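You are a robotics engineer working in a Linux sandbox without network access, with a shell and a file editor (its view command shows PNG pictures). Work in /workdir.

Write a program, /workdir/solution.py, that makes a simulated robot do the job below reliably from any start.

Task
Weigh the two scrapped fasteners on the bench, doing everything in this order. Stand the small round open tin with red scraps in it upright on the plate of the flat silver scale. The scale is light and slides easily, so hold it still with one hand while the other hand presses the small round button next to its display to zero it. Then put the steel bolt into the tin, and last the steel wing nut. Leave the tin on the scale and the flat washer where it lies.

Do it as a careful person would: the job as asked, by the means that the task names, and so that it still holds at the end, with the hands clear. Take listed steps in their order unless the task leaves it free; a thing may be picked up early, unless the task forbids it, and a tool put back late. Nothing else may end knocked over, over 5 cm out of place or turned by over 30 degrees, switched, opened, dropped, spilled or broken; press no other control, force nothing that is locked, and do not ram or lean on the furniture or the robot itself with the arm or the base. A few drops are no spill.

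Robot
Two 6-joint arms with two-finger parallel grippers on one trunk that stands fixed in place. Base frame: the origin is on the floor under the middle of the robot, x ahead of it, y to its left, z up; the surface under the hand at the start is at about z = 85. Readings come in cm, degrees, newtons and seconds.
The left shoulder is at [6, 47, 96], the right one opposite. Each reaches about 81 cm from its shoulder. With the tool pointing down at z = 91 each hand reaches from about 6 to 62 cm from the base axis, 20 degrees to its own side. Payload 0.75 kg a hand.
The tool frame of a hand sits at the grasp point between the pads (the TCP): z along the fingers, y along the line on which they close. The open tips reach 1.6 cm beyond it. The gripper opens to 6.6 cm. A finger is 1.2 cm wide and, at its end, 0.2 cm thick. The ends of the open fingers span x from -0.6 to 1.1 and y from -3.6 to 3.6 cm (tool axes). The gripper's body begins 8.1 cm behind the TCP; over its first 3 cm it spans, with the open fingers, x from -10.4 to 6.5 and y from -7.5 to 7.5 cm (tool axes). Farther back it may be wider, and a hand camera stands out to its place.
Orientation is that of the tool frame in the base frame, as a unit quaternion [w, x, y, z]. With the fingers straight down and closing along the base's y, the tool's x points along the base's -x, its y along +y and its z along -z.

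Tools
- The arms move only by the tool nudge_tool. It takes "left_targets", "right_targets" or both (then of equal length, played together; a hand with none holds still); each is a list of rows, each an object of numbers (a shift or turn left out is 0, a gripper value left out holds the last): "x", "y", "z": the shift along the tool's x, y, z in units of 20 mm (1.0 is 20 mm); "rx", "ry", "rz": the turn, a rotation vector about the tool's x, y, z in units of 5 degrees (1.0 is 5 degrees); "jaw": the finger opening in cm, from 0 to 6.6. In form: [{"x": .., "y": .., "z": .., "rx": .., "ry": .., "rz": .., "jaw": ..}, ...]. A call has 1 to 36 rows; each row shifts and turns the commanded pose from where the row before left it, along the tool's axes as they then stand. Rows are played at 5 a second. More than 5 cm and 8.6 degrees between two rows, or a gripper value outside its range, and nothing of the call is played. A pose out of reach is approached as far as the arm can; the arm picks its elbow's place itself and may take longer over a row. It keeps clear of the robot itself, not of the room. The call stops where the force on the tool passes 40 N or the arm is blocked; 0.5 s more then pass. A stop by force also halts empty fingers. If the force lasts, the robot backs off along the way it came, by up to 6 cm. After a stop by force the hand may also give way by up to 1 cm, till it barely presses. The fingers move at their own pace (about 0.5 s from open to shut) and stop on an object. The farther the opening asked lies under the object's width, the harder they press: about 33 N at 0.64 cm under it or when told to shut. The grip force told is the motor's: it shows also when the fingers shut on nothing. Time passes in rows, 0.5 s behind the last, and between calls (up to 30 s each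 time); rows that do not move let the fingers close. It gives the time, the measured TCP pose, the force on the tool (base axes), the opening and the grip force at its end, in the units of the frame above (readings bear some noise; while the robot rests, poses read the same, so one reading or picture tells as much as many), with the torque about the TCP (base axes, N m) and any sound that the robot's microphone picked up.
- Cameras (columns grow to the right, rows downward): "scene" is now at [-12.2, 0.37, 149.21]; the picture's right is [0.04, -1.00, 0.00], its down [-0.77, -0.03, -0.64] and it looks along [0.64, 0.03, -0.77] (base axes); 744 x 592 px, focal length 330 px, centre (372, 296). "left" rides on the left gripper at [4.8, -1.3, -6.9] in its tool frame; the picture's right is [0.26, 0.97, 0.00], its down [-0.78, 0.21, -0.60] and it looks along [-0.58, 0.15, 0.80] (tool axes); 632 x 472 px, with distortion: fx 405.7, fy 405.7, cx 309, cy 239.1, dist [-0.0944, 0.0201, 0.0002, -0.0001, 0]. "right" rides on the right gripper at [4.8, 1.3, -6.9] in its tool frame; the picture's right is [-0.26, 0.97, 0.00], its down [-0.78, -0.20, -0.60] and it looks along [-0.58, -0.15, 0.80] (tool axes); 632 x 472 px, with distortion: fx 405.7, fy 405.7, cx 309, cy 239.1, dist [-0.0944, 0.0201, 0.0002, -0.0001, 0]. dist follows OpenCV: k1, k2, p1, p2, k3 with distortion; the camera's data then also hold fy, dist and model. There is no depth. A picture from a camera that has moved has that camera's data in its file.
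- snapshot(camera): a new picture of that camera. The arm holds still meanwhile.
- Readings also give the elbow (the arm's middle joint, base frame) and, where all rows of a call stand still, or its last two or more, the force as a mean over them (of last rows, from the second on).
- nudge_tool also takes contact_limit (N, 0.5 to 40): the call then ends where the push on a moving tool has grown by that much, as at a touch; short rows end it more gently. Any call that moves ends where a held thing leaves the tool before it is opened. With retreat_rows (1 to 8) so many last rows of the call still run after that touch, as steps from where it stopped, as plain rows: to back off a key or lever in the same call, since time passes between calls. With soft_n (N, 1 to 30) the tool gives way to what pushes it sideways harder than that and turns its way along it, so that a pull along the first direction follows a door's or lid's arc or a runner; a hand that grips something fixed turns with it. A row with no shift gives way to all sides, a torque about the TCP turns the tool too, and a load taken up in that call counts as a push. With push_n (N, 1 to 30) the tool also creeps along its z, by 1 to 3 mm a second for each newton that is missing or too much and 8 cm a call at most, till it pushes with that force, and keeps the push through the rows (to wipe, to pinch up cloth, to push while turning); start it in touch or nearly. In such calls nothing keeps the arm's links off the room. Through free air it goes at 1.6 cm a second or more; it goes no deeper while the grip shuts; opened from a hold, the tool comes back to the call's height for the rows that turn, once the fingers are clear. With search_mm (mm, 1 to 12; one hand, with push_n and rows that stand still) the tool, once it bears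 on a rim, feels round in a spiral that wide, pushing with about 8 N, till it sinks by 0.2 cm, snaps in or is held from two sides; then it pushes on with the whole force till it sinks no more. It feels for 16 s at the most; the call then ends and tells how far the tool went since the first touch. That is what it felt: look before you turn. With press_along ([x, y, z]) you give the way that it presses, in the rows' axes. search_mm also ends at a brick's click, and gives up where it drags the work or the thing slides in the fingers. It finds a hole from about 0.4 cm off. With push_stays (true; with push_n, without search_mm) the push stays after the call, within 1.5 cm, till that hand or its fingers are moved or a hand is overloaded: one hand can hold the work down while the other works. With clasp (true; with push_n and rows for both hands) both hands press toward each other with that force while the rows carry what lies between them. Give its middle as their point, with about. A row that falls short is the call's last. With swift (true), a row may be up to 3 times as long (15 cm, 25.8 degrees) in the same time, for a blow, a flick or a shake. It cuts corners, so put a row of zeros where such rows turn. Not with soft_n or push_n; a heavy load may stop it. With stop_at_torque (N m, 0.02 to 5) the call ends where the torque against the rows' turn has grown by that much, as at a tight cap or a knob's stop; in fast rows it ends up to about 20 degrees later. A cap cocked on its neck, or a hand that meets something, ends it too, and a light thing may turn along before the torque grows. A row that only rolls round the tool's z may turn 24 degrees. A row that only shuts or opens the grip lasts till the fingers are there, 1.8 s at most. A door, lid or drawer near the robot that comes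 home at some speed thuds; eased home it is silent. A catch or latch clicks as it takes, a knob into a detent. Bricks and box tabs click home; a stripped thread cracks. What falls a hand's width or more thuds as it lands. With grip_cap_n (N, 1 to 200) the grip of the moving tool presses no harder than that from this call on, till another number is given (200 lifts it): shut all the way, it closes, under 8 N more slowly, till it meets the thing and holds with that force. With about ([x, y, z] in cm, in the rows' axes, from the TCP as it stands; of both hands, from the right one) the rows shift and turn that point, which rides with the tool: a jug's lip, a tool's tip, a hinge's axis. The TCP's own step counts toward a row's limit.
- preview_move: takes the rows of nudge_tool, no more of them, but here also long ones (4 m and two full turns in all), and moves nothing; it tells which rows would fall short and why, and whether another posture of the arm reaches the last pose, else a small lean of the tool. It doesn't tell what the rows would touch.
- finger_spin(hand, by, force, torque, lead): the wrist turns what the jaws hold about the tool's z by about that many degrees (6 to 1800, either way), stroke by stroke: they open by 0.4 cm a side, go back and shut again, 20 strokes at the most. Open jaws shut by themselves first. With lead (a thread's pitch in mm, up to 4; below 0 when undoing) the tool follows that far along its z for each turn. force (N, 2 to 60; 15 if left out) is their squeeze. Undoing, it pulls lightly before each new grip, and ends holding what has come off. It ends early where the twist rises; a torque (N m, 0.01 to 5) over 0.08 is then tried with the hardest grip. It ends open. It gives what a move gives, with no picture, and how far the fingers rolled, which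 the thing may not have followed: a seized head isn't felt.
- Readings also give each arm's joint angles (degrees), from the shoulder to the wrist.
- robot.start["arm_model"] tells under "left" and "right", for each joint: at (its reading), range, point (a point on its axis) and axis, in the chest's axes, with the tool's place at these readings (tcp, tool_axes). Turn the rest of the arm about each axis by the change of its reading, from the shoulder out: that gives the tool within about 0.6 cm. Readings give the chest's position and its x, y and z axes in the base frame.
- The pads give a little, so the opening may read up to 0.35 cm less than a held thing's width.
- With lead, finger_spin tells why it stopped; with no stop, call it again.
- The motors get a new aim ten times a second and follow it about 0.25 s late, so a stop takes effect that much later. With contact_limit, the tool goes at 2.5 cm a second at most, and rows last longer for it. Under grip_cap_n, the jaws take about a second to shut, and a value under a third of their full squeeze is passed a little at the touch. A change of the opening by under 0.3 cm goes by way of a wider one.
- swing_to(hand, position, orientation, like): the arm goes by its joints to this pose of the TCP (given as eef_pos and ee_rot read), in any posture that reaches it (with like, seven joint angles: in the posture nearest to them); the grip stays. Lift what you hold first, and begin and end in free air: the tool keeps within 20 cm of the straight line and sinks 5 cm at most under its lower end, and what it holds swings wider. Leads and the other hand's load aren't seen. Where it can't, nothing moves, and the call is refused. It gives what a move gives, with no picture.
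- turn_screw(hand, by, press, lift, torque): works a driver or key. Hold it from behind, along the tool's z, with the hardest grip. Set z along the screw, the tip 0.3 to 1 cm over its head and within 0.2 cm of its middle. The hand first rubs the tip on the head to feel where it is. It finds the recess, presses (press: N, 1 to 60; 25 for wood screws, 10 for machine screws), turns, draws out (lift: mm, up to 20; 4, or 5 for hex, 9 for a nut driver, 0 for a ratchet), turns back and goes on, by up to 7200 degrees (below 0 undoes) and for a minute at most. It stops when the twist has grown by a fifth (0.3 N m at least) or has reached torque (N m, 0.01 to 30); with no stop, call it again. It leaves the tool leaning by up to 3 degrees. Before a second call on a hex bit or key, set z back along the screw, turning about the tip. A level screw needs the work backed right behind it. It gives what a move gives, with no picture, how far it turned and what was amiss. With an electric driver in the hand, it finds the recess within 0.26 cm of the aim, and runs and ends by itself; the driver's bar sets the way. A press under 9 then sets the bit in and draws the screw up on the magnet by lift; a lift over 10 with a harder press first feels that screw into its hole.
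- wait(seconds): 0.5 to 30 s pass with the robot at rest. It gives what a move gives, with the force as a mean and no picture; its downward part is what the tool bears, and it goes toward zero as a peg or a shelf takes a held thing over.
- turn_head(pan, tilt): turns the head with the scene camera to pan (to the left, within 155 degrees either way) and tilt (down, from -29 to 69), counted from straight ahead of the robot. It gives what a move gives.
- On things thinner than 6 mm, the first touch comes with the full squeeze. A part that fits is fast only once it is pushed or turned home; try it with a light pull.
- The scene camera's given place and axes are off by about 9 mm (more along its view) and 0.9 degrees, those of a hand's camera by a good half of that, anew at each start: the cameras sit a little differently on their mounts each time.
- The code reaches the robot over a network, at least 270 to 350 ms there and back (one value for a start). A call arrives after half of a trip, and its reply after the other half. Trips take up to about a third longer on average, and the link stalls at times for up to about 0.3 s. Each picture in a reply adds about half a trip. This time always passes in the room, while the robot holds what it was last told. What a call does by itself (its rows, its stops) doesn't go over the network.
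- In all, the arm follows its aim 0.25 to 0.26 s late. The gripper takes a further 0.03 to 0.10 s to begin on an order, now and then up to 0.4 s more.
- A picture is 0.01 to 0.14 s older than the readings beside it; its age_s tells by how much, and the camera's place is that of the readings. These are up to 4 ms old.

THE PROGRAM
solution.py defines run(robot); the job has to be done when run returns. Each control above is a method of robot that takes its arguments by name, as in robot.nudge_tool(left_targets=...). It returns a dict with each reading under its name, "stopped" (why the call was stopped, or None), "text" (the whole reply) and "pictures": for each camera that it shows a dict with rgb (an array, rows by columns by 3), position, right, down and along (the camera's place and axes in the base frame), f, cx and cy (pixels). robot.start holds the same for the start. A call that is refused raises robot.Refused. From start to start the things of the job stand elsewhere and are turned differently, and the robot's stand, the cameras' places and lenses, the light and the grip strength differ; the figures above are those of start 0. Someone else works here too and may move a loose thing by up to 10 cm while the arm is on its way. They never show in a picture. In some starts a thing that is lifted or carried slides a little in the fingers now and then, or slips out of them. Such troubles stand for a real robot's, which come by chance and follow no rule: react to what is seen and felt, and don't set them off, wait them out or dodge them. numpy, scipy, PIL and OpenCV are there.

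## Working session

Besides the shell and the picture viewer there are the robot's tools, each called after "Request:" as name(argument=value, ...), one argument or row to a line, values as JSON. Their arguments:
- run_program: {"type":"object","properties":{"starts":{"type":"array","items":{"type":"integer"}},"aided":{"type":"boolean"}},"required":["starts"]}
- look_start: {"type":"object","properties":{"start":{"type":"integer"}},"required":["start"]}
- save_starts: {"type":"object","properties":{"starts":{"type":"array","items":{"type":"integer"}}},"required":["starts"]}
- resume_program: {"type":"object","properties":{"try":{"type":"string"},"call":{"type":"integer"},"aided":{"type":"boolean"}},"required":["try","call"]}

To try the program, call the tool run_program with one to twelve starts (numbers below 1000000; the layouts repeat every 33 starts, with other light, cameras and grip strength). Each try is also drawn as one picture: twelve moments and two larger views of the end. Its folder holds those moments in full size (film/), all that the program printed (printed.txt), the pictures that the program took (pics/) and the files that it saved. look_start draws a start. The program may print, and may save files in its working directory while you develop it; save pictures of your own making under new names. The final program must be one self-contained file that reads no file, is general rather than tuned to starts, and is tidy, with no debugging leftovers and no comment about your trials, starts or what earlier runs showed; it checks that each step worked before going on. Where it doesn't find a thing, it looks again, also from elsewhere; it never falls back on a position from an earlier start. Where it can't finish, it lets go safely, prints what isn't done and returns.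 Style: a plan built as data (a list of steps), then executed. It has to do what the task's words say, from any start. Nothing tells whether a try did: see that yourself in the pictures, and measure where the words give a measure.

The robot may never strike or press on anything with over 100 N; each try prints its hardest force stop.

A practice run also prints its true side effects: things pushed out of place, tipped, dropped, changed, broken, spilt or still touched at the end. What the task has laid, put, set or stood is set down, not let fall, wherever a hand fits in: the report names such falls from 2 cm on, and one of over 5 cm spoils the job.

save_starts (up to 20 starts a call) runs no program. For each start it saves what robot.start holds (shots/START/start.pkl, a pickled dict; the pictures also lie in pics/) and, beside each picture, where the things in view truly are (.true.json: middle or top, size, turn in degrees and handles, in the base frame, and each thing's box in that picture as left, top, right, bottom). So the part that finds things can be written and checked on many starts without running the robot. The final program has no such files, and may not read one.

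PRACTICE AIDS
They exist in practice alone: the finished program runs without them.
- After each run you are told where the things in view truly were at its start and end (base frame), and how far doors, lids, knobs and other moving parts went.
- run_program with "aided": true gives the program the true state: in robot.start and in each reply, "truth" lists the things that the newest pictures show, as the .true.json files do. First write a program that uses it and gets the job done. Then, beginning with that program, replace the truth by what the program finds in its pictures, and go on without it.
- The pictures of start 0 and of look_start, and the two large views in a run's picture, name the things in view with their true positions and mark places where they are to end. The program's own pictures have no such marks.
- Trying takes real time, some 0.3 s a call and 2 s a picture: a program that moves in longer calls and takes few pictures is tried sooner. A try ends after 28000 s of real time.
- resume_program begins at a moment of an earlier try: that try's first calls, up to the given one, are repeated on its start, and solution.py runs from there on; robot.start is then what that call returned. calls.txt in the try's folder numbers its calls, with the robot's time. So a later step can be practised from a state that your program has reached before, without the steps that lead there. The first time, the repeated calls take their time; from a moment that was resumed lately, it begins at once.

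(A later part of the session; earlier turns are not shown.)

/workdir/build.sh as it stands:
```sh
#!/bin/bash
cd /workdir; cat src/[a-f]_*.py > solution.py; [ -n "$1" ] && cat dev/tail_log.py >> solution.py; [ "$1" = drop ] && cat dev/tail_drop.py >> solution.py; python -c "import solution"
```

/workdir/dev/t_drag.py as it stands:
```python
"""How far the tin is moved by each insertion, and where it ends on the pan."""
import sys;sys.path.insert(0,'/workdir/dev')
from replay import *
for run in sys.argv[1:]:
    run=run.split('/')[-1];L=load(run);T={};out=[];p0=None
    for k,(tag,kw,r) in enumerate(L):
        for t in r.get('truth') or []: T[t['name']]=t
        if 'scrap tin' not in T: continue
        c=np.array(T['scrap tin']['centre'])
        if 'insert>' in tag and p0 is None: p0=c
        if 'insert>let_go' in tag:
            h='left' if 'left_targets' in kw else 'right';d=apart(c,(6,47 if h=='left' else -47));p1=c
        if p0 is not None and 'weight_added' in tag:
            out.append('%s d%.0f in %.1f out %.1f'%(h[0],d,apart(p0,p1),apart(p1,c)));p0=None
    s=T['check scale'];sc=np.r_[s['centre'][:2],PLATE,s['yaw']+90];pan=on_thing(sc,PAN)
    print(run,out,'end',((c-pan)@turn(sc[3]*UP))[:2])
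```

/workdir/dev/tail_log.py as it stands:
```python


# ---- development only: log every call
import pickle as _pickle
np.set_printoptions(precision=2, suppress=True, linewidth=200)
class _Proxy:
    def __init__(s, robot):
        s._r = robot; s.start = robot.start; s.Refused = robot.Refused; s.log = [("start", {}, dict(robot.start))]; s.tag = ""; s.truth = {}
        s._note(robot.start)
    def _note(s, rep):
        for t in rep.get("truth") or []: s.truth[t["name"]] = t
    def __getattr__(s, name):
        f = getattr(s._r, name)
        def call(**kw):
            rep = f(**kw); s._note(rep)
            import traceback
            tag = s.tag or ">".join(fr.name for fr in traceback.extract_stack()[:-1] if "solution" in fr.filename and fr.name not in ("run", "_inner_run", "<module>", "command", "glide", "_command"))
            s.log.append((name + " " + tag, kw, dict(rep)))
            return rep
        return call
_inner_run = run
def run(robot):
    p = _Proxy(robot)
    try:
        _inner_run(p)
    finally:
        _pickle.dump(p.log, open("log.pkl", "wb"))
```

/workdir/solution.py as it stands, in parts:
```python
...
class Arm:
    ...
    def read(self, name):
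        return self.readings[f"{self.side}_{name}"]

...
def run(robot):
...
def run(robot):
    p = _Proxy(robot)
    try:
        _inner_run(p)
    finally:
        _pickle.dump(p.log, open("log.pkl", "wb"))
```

Request:
run_program(
  starts=[444,352,331,336,342,355,349,360],
  aided=true,
)

```text
start 444: the program ran to its end; ended at 274 s after 151 calls; force stops 0; side effects: none; picture: runs/033_start444/film.png
truly, at the start (base frame, cm): scrap tin middle [44.2, 22.2, 88.5], turned 97.0 degrees; check scale pan top [53.2, -0.7, 86.8], turned -78.0 degrees; check scale middle [51.4, -1.1, 85.9], turned -78.0 degrees; check scale tare button middle [44.2, -8.3, 86.9], slid to -0.0 (shut 0.0, open 0.2); bolt middle [35.2, -31.5, 85.9], turned -177.0 degrees; wing nut middle [62.9, -15.6, 86.0], turned 123.0 degrees; washer middle [35.9, 20.0, 85.1], turned -90.0 degrees; used post cap middle [44.2, 22.2, 86.0], turned 97.0 degrees; used post cap middle [46.3, 21.9, 86.0], turned 97.0 degrees
truly, at the end (base frame, cm): scrap tin middle [50.6, -1.6, 90.3], turned 90.0 degrees; check scale middle [51.4, -1.1, 85.9], turned -78.0 degrees; check scale tare button middle [44.2, -8.3, 86.9], slid to -0.0 (shut 0.0, open 0.2); wing nut middle [50.2, 0.1, 88.0], turned -132.0 degrees; washer middle [35.9, 20.0, 85.1], turned -90.0 degrees
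truly, parts that move: check scale tare button slides from 0 (shut) to 2 (open) mm: -0 at the start, -0 to 2 on the way, -0 at the end; right bench drawer slides from 0 (shut) to 380 (open) mm: 0 at the start, 0 to 0 on the way, 0 at the end; lane dial turns from -135 (shut) to 135 (open) degrees: -135 at the start, -135 to -135 on the way, -135 at the end; power switch of the date coder turns from 8 (shut) to -8 (open) degrees: 8 at the start, 8 to 8 on the way, 8 at the end; direction dial turns from -40 (shut) to 40 (open) degrees: 40 at the start, 40 to 40 on the way, 40 at the end; START key slides from 0 (shut) to 5 (open) mm: -0 at the start, -0 to -0 on the way, -0 at the end; clamp dial turns from -40 (shut) to 40 (open) degrees: -40 at the start, -40 to -40 on the way, -40 at the end; STOP key slides from 0 (shut) to 5 (open) mm: -0 at the start, -0 to -0 on the way, -0 at the end
Done: stand the tin on the scale
Done: hold the scale and zero it
Done: put the bolt into the tin
Done: put the wing nut into the tin
Done: leave the tin on the scale with the hands clear

start 352: the program ran to its end; ended at 403 s after 224 calls; force stops 0; side effects: none; picture: runs/033_start352/film.png
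truly, at the start (base frame, cm): scrap tin middle [35.9, 45.8, 88.5], turned 152.0 degrees; check scale pan top [39.4, 16.4, 86.8], turned -65.0 degrees; check scale middle [37.8, 15.6, 85.9], turned -65.0 degrees; check scale tare button middle [32.4, 6.9, 86.9], slid to -0.0 (shut 0.0, open 0.2); bolt middle [22.3, -15.2, 85.9], turned -150.0 degrees; wing nut middle [35.7, -12.0, 86.0], turned 63.0 degrees; washer middle [27.0, 34.3, 85.1], turned -90.0 degrees; used post cap middle [34.4, 44.3, 86.0], turned 152.0 degrees; used post cap middle [35.9, 45.8, 86.0], turned 152.0 degrees; used post cap middle [37.4, 47.3, 86.0], turned 152.0 degrees
truly, at the end (base frame, cm): scrap tin middle [38.2, 15.5, 90.3], turned 155.0 degrees; check scale pan top [39.4, 16.4, 86.8], turned -65.0 degrees; check scale middle [37.8, 15.6, 85.9], turned -65.0 degrees; check scale tare button middle [32.4, 6.9, 86.9], slid to -0.0 (shut 0.0, open 0.2); bolt middle [37.8, 15.4, 88.6], turned -32.0 degrees; wing nut middle [37.7, 15.8, 90.0], turned 134.0 degrees; washer middle [27.0, 34.3, 85.1], turned -90.0 degrees; used post cap middle [39.6, 17.1, 87.8], turned 155.0 degrees; dark tray middle [61.5, 53.0, 87.5], turned -88.0 degrees
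truly, parts that move: check scale tare button slides from 0 (shut) to 2 (open) mm: -0 at the start, -0 to 1.1 on the way, -0 at the end; right bench drawer slides from 0 (shut) to 380 (open) mm: 0 at the start, 0 to 0 on the way, 0 at the end; lane dial turns from -135 (shut) to 135 (open) degrees: -135 at the start, -135 to -135 on the way, -135 at the end
Done: stand the tin on the scale
Done: hold the scale and zero it
Done: put the bolt into the tin
Done: put the wing nut into the tin
Done: leave the tin on the scale with the hands clear

start 331: the program ran to its end; ended at 366 s after 198 calls; force stops 1, the hardest at 40 N; side effects: none; picture: runs/033_start331/film.png
truly, at the start (base frame, cm): scrap tin middle [38.5, 21.7, 88.5], turned 152.0 degrees; check scale pan top [53.0, -7.8, 86.8], turned -114.0 degrees; check scale middle [51.4, -7.1, 85.9], turned -114.0 degrees; check scale tare button middle [41.3, -8.6, 86.9], slid to -0.0 (shut 0.0, open 0.2); bolt middle [43.0, -34.7, 85.9], turned 7.0 degrees; wing nut middle [41.0, -44.2, 86.0], turned 140.0 degrees; washer middle [27.0, 5.6, 85.1], turned -90.0 degrees; used post cap middle [38.5, 21.7, 86.0], turned 152.0 degrees; used post cap middle [40.0, 23.2, 86.0], turned 152.0 degrees; right bench drawer middle [37.9, 10.0, 71.9], slid to 0.0 (shut 0.0, open 38.0)
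truly, at the end (base frame, cm): scrap tin middle [51.9, -8.1, 90.3], turned 174.0 degrees; check scale middle [51.4, -7.1, 85.9], turned -114.0 degrees; check scale tare button middle [41.3, -8.7, 86.9], slid to -0.0 (shut 0.0, open 0.2); dark tray middle [61.5, 53.0, 87.5], turned -88.0 degrees
truly, parts that move: check scale tare button slides from 0 (shut) to 2 (open) mm: -0 at the start, -0 to 2 on the way, -0 at the end; right bench drawer slides from 0 (shut) to 380 (open) mm: 0 at the start, 0 to 0 on the way, 0 at the end; lane dial turns from -135 (shut) to 135 (open) degrees: -135 at the start, -135 to -135 on the way, -135 at the end; direction dial turns from -40 (shut) to 40 (open) degrees: 40 at the start, 40 to 40 on the way, 40 at the end; power switch of the date coder turns from 8 (shut) to -8 (open) degrees: 8 at the start, 8 to 8 on the way, 8 at the end; clamp dial turns from -40 (shut) to 40 (open) degrees: -40 at the start, -40 to -40 on the way, -40 at the end; START key slides from 0 (shut) to 5 (open) mm: -0 at the start, -0 to -0 on the way, -0 at the end; STOP key slides from 0 (shut) to 5 (open) mm: -0 at the start, -0 to -0 on the way, -0 at the end
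Done: stand the tin on the scale
Done: hold the scale and zero it
Done: put the bolt into the tin
Done: put the wing nut into the tin
Done: leave the tin on the scale with the hands clear

start 336: the program ran to its end; ended at 375 s after 197 calls; force stops 0; side effects: none; picture: runs/033_start336/film.png
truly, at the start (base frame, cm): scrap tin middle [41.2, 19.7, 88.5], turned 125.0 degrees; check scale pan top [55.0, -9.2, 86.8], turned -98.0 degrees; check scale middle [53.2, -8.9, 85.9], turned -98.0 degrees; check scale tare button middle [43.9, -13.1, 86.9], slid to -0.0 (shut 0.0, open 0.2); bolt middle [29.5, -33.6, 85.9], turned -147.0 degrees; wing nut middle [41.7, -25.9, 86.0], turned -164.0 degrees; washer middle [27.0, 7.7, 85.1], turned -90.0 degrees; used post cap middle [41.2, 19.7, 86.0], turned 125.0 degrees; used post cap middle [43.2, 20.4, 86.0], turned 125.0 degrees; right bench drawer middle [37.9, 10.0, 71.9], slid to 0.0 (shut 0.0, open 38.0)
truly, at the end (base frame, cm): scrap tin middle [54.0, -8.2, 90.3], turned -180.0 degrees; check scale middle [53.2, -8.9, 85.9], turned -98.0 degrees; check scale tare button middle [43.9, -13.1, 86.9], slid to -0.0 (shut 0.0, open 0.2); dark tray middle [61.5, 53.0, 87.5], turned -88.0 degrees
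truly, parts that move: check scale tare button slides from 0 (shut) to 2 (open) mm: -0 at the start, -0 to 2 on the way, -0 at the end; right bench drawer slides from 0 (shut) to 380 (open) mm: 0 at the start, 0 to 0 on the way, 0 at the end; lane dial turns from -135 (shut) to 135 (open) degrees: -135 at the start, -135 to -135 on the way, -135 at the end; direction dial turns from -40 (shut) to 40 (open) degrees: 40 at the start, 40 to 40 on the way, 40 at the end; power switch of the date coder turns from 8 (shut) to -8 (open) degrees: 8 at the start, 8 to 8 on the way, 8 at the end; START key slides from 0 (shut) to 5 (open) mm: -0 at the start, -0 to -0 on the way, -0 at the end; clamp dial turns from -40 (shut) to 40 (open) degrees: -40 at the start, -40 to -40 on the way, -40 at the end; main switch of the conveyor turns from -40 (shut) to 40 (open) degrees: -40 at the start, -40 to -40 on the way, -40 at the end
Done: stand the tin on the scale
Done: hold the scale and zero it
Done: put the bolt into the tin
Done: put the wing nut into the tin
Done: leave the tin on the scale with the hands clear

start 342: the program ran to its end; ended at 310 s after 164 calls; force stops 2, the hardest at 40 N; side effects: none; picture: runs/033_start342/film.png
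truly, at the start (base frame, cm): scrap tin middle [36.7, 41.6, 88.5], turned -8.0 degrees; check scale pan top [55.2, 12.7, 86.8], turned -88.0 degrees; check scale middle [53.4, 12.6, 85.9], turned -88.0 degrees; bolt middle [26.1, -9.1, 85.9], turned -73.0 degrees; wing nut middle [36.9, 7.3, 86.0], turned 143.0 degrees; used post cap middle [35.8, 39.7, 86.0], turned -8.0 degrees; used post cap middle [36.7, 41.6, 86.0], turned -8.0 degrees; used post cap middle [37.6, 43.5, 86.0], turned -8.0 degrees; washer middle [27.0, 35.3, 85.1], turned -90.0 degrees; dark tray middle [61.5, 48.0, 87.5], turned -88.0 degrees
truly, at the end (base frame, cm): scrap tin middle [54.3, 11.0, 90.3], turned -32.0 degrees; check scale middle [53.4, 12.6, 85.9], turned -88.0 degrees; check scale tare button middle [45.0, 6.7, 86.9], slid to -0.0 (shut 0.0, open 0.2); bolt middle [53.7, 11.6, 89.1], turned -37.0 degrees; wing nut middle [54.3, 9.4, 88.1], turned 138.0 degrees; washer middle [27.0, 35.3, 85.1], turned -90.0 degrees; dark tray middle [61.5, 48.0, 87.5], turned -88.0 degrees
truly, parts that move: right bench drawer slides from 0 (shut) to 380 (open) mm: 0 at the start, 0 to 0 on the way, 0 at the end; check scale tare button slides from 0 (shut) to 2 (open) mm: -0 at the start, -0 to 2 on the way, -0 at the end; power switch of the date coder turns from 8 (shut) to -8 (open) degrees: 8 at the start, 8 to 8 on the way, 8 at the end; lane dial turns from -135 (shut) to 135 (open) degrees: -135 at the start, -135 to -135 on the way, -135 at the end; lever of the date coder turns from 90 (shut) to 0 (open) degrees: 90 at the start, 90 to 90 on the way, 90 at the end; TEST key slides from 0 (shut) to 5 (open) mm: -0 at the start, -0 to -0 on the way, -0 at the end
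Done: stand the tin on the scale
Done: hold the scale and zero it
Done: put the bolt into the tin
Done: put the wing nut into the tin
Done: leave the tin on the scale with the hands clear

start 355: the program ran to its end; ended at 391 s after 210 calls; force stops 0; side effects: none; picture: runs/033_start355/film.png
truly, at the start (base frame, cm): scrap tin middle [32.2, 34.4, 88.5], turned -147.0 degrees; check scale pan top [56.4, 8.6, 86.8], turned -67.0 degrees; check scale middle [54.7, 7.9, 85.9], turned -67.0 degrees; check scale tare button middle [49.0, -0.5, 86.9], slid to -0.0 (shut 0.0, open 0.2); bolt middle [27.7, -9.4, 85.9], turned 116.0 degrees; wing nut middle [42.8, -10.3, 86.0], turned 179.0 degrees; washer middle [27.0, 21.8, 85.1], turned -90.0 degrees; used post cap middle [32.8, 32.4, 86.0], turned -147.0 degrees; used post cap middle [32.2, 34.4, 86.0], turned -147.0 degrees; used post cap middle [31.6, 36.4, 86.0], turned -147.0 degrees; right bench drawer middle [37.9, 10.0, 71.9], slid to 0.0 (shut 0.0, open 38.0)
truly, at the end (base frame, cm): scrap tin middle [55.2, 7.8, 90.3], turned -164.0 degrees; check scale middle [54.7, 7.9, 85.9], turned -67.0 degrees; check scale tare button middle [49.0, -0.6, 86.9], slid to -0.0 (shut 0.0, open 0.2); wing nut middle [57.0, 7.7, 88.1], turned 139.0 degrees; washer middle [27.0, 21.8, 85.1], turned -90.0 degrees; dark tray middle [61.5, 53.0, 87.5], turned -88.0 degrees
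truly, parts that move: check scale tare button slides from 0 (shut) to 2 (open) mm: -0 at the start, -0 to 2 on the way, -0 at the end; right bench drawer slides from 0 (shut) to 380 (open) mm: 0 at the start, 0 to 0 on the way, 0 at the end; power switch of the date coder turns from 8 (shut) to -8 (open) degrees: 8 at the start, 8 to 8 on the way, 8 at the end; lane dial turns from -135 (shut) to 135 (open) degrees: -135 at the start, -135 to -135 on the way, -135 at the end; direction dial turns from -40 (shut) to 40 (open) degrees: 40 at the start, 40 to 40 on the way, 40 at the end; clamp dial turns from -40 (shut) to 40 (open) degrees: -40 at the start, -40 to -40 on the way, -40 at the end; lever of the date coder turns from 90 (shut) to 0 (open) degrees: 90 at the start, 90 to 90 on the way, 90 at the end
Done: stand the tin on the scale
Done: hold the scale and zero it
Done: put the bolt into the tin
Done: put the wing nut into the tin
Done: leave the tin on the scale with the hands clear

start 349: the program ran to its end; ended at 314 s after 167 calls; force stops 0; side effects: none; picture: runs/033_start349/film.png
truly, at the start (base frame, cm): scrap tin middle [25.5, 16.4, 88.5], turned -38.0 degrees; check scale pan top [51.3, -3.5, 86.8], turned -71.0 degrees; check scale middle [49.6, -4.1, 85.9], turned -71.0 degrees; check scale tare button middle [43.2, -12.1, 86.9], slid to -0.0 (shut 0.0, open 0.2); bolt middle [46.4, -35.2, 85.9], turned -158.0 degrees; wing nut middle [35.6, -29.4, 86.0], turned -177.0 degrees; washer middle [27.0, 8.3, 85.1], turned -90.0 degrees; used post cap middle [23.8, 15.2, 86.0], turned -38.0 degrees; used post cap middle [25.5, 16.4, 86.0], turned -38.0 degrees; used post cap middle [27.2, 17.6, 86.0],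 turned -38.0 degrees; right bench drawer middle [37.9, 5.0, 71.9], slid to 0.0 (shut 0.0, open 38.0)
truly, at the end (base frame, cm): scrap tin middle [50.4, -2.6, 90.3], turned -39.0 degrees; check scale middle [49.6, -4.1, 85.9], turned -71.0 degrees; check scale tare button middle [43.2, -12.1, 86.9], slid to -0.0 (shut 0.0, open 0.2); dark tray middle [61.5, 48.0, 87.5], turned -89.0 degrees
truly, parts that move: check scale tare button slides from 0 (shut) to 2 (open) mm: -0 at the start, -0 to 2 on the way, -0 at the end; right bench drawer slides from 0 (shut) to 380 (open) mm: 0 at the start, 0 to 0 on the way, 0 at the end; lane dial turns from -135 (shut) to 135 (open) degrees: -135 at the start, -135 to -135 on the way, -135 at the end; power switch of the date coder turns from 8 (shut) to -8 (open) degrees: 8 at the start, 8 to 8 on the way, 8 at the end; direction dial turns from -40 (shut) to 40 (open) degrees: 40 at the start, 40 to 40 on the way, 40 at the end; START key slides from 0 (shut) to 5 (open) mm: -0 at the start, -0 to -0 on the way, -0 at the end; STOP key slides from 0 (shut) to 5 (open) mm: -0 at the start, -0 to -0 on the way, -0 at the end; main switch of the conveyor turns from -40 (shut) to 40 (open) degrees: -40 at the start, -40 to -40 on the way, -40 at the end
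Done: stand the tin on the scale
Done: hold the scale and zero it
Trying to put the bolt into the tin: the bolt isn't where it was seen
Done: put the bolt into the tin
Done: put the wing nut into the tin
Done: leave the tin on the scale with the hands clear

start 360: the program ran to its end; ended at 435 s after 238 calls; force stops 0; side effects: none; picture: runs/033_start360/film.png
truly, at the start (base frame, cm): scrap tin middle [42.5, 47.8, 88.5], turned 177.0 degrees; check scale pan top [47.4, 15.0, 86.8], turned -78.0 degrees; check scale middle [45.6, 14.6, 85.9], turned -78.0 degrees; check scale tare button middle [38.4, 7.4, 86.9], slid to -0.0 (shut 0.0, open 0.2); bolt middle [45.9, -20.3, 85.9], turned -25.0 degrees; wing nut middle [53.5, -14.0, 86.0], turned 115.0 degrees; washer middle [32.0, 31.9, 85.1], turned -90.0 degrees; used post cap middle [43.2, 49.8, 86.0], turned 177.0 degrees; right bench drawer middle [42.9, 5.0, 71.9], slid to 0.0 (shut 0.0, open 38.0)
truly, at the end (base frame, cm): scrap tin middle [46.5, 14.1, 90.3], turned 174.0 degrees; check scale middle [45.6, 14.6, 85.9], turned -78.0 degrees; check scale tare button middle [38.3, 7.4, 86.9], slid to -0.0 (shut 0.0, open 0.2); bolt middle [46.5, 15.0, 88.7], turned -38.0 degrees; washer middle [32.0, 31.9, 85.1], turned -90.0 degrees
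truly, parts that move: check scale tare button slides from 0 (shut) to 2 (open) mm: -0 at the start, -0 to 2 on the way, -0 at the end; right bench drawer slides from 0 (shut) to 380 (open) mm: 0 at the start, 0 to 0 on the way, 0 at the end; lane dial turns from -135 (shut) to 135 (open) degrees: -135 at the start, -135 to -135 on the way, -135 at the end; direction dial turns from -40 (shut) to 40 (open) degrees: 40 at the start, 40 to 40 on the way, 40 at the end; START key slides from 0 (shut) to 5 (open) mm: -0 at the start, -0 to -0 on the way, -0 at the end; power switch of the date coder turns from 8 (shut) to -8 (open) degrees: 8 at the start, 8 to 8 on the way, 8 at the end; clamp dial turns from -40 (shut) to 40 (open) degrees: -40 at the start, -40 to -40 on the way, -40 at the end
Done: stand the tin on the scale
Done: hold the scale and zero it
Done: put the bolt into the tin
Done: put the wing nut into the tin
Done: leave the tin on the scale with the hands clear
```

```bash
cd /workdir && python dev/audit.py runs/033_*; python dev/t_drag.py runs/033_*
```

```text
start331 18:gripl 0.39 z88.3 L6 | 28:down z88.1 L7 | 50:gripr 0.27 z88.6 L3 | 61:down z90.3 L4 | 96:click | 128:gripr 0.82 z85.0 L2 | 142:in z89.2 L10 | 166:STOP[grip>set_jaw 40N] | 166:gripr 2.54 z85.0 L1 | 167:gripr 1.17 z85.0 L1 | 187:in z88.7 L12 | 188:g nut->[49.8 -6.7 87.7] | END olt:IN nut:IN
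start336 19:gripl 0.41 z88.4 L4 | 30:down z88.6 L4 | 55:gripr 0.27 z88.8 L1 | 68:down z89.6 L4 | 103:click | 134:gripr 0.85 z85.1 L2 | 149:in z90.2 L12 | 172:gripr 1.18 z85.1 L3 | 187:in z89.8 L16 | 188:g nut->[55.5 -9.6 88.6] | END olt:IN nut:IN
start342 18:gripl 0.39 z88.4 L4 | 28:down z89.3 L3 | 62:click | 66:STOP[travel>move 40N] | 68:STOP[travel>move 40N] | 97:gripl 0.84 z85.1 L9 | 113:in z89.7 L12 | 137:gripl 1.16 z85.0 L1 | 155:in z89.6 L13 | 155:g nut->[54.7  9.  88.4] | END olt:IN nut:IN
start349 20:gripl 0.33 z89.1 L28 | 30:down z90.6 L28 | 60:click | 84:bolt->[ 43.5 -26.4  85.9] | 104:gripr 0.85 z85.0 L1 | 120:in z90.2 L19 | 120:bolt->[49.  -1.8 88.5] | 142:gripr 1.15 z85.0 L1 | 159:in z89.6 L19 | END olt:IN nut:IN
start352 17:gripl 0.29 z88.2 L2 | 27:down z89.8 L2 | 60:click | 94:gripr 0.85 z85.0 L1 | 104:down z85.0 L2 | 128:gripl 0.85 z85.1 L2 | 144:in z89.0 L2 | 165:gripr 1.17 z85.0 L3 | 175:down z85.1 L2 | 200:gripl 1.17 z85.2 L3 | 217:in z88.5 L3 | END olt:IN nut:IN
start355 19:gripl 0.27 z88.6 L12 | 30:down z91.3 L13 | 70:click | 105:gripl 0.86 z85.5 L10 | 122:in z90.4 L19 | 145:gripr 1.17 z84.9 L2 | 156:down z84.8 L1 | 181:gripl 1.17 z85.4 L4 | 200:in z90.0 L19 | 200:g nut->[57.1  7.9 88.2] | END olt:IN nut:IN
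start360 19:gripl 0.38 z88.3 L4 | 30:down z90.0 L2 | 62:click | 91:bolt->[ 43.3 -25.3  85.9] | 104:gripr 0.88 z85.0 L2 | 114:down z85.1 L2 | 137:gripl 0.84 z85.2 L3 | 151:in z89.1 L2 | 178:gripr 1.19 z85.1 L6 | 189:down z85.2 L7 | 213:gripl 1.15 z85.2 L3 | 230:in z88.7 L2 | 231:g nut->[44.6 12.5 88.3] | END olt:IN nut:IN
start444 20:gripl 0.46 z89.9 L29 | 30:tintilt 7 | 31:down z91.0 L29 | 63:click | 92:gripr 0.84 z85.0 L1 | 105:in z90.5 L23 | 131:gripr 1.15 z85.3 L23 | 143:in z90.0 L23 | 143:g nut->[50.2  0.1 88. ] | END olt:IN nut:IN
033_start331 ['r d60 in 0.0 out 0.0', 'r d60 in 0.2 out 0.1'] end [-0.94 -0.71]
033_start336 ['r d62 in 0.0 out 0.0', 'r d62 in 0.0 out 0.0'] end [-1.11  0.8 ]
033_start342 ['l d60 in 0.0 out 0.0', 'l d60 in 0.3 out 0.1'] end [-0.96 -1.63]
033_start349 ['r d63 in 0.1 out 0.0', 'r d63 in 0.3 out 0.0'] end [-0.56  1.16]
033_start352 ['l d45 in 0.0 out 0.0', 'l d45 in 0.1 out 0.0'] end [-1.48 -0.26]
033_start355 ['l d63 in 0.0 out 0.0', 'l d63 in 0.0 out 0.0'] end [-1.38 -0.29]
033_start360 ['l d52 in 0.0 out 0.0', 'l d52 in 0.2 out 0.0'] end [-1.02 -0.68]
033_start444 ['r d64 in 0.1 out 0.0', 'r d64 in 0.3 out 0.0'] end [-2.69 -0.32]
```

```bash
cd /workdir && ./build.sh && awk 'length>120' solution.py; wc -l solution.py; python - <<'E'
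import ast,re,collections
src=open('/workdir/solution.py').read();t=ast.parse(src)
words=collections.Counter(re.findall(r'[A-Za-z_]\w*',src))
names=set()
for n in ast.walk(t):
    if isinstance(n,(ast.FunctionDef,ast.ClassDef)): names.add(n.name)
    if isinstance(n,ast.Name) and isinstance(n.ctx,ast.Store): names.add(n.id)
    if isinstance(n,ast.Attribute) and isinstance(n.ctx,ast.Store): names.add(n.attr)
    if isinstance(n,ast.arg): names.add(n.arg)
    if isinstance(n,ast.alias): names.add(n.asname or n.name)
print([n for n in names if words[n]<2])
for f in ast.walk(t):
    if isinstance(f,ast.FunctionDef):
        st={n.id for n in ast.walk(f) if isinstance(n,ast.Name) and isinstance(n.ctx,ast.Store)}|{a.arg for a in f.args.args}
        ld={n.id for n in ast.walk(f) if isinstance(n,ast.Name) and isinstance(n.ctx,ast.Load)}
        u=st-ld-{'_','self'}
        if u: print(f.name,u)
E
python -m pyflakes solution.py 2>&1 | head; grep -n "truth\|open(\|pickle\|print(" solution.py; ls runs/033_start444/pics | tail -5
```

```text
1252 solution.py
[]
search {'votes'}
open_plate {'step'}
python3.13: No module named pyflakes
994:                    print(f"While backing off: {trouble}")
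1245:                print(f"Done: {step.goal}")
1248:                print(f"Trying to {step.goal}: {trouble}")
1251:            print("Not done: " + "; ".join(step.goal for step in PLAN[index:]))
167_right.png
180_right.json
180_right.png
182_scene.json
182_scene.png
```

```bash
cd /workdir && cat > dev/last.py <<'E'
"""Tile the last hand camera picture (the display reading) of each run."""
import sys,glob,cv2,numpy as np
ims=[]
for d in sys.argv[1:]:
    f=sorted(glob.glob(d+'/pics/*_left.png')+glob.glob(d+'/pics/*_right.png'),key=lambda f:int(f.split('/')[-1].split('_')[0]))[-1]
    im=cv2.resize(cv2.imread(f)[:400,50:582],(426,320),interpolation=cv2.INTER_AREA)
    cv2.putText(im,d.split('start')[1],(2,310),0,.8,(255,0,255),2);ims.append(im)
while len(ims)%4: ims.append(ims[0]*0)
cv2.imwrite('/workdir/pics/last.png',np.vstack([np.hstack(ims[i:i+4]) for i in range(0,len(ims),4)]))
E
md5sum solution.py
```

```text
ca7849bccf0d4185d808e5d6a456c653  solution.py
```

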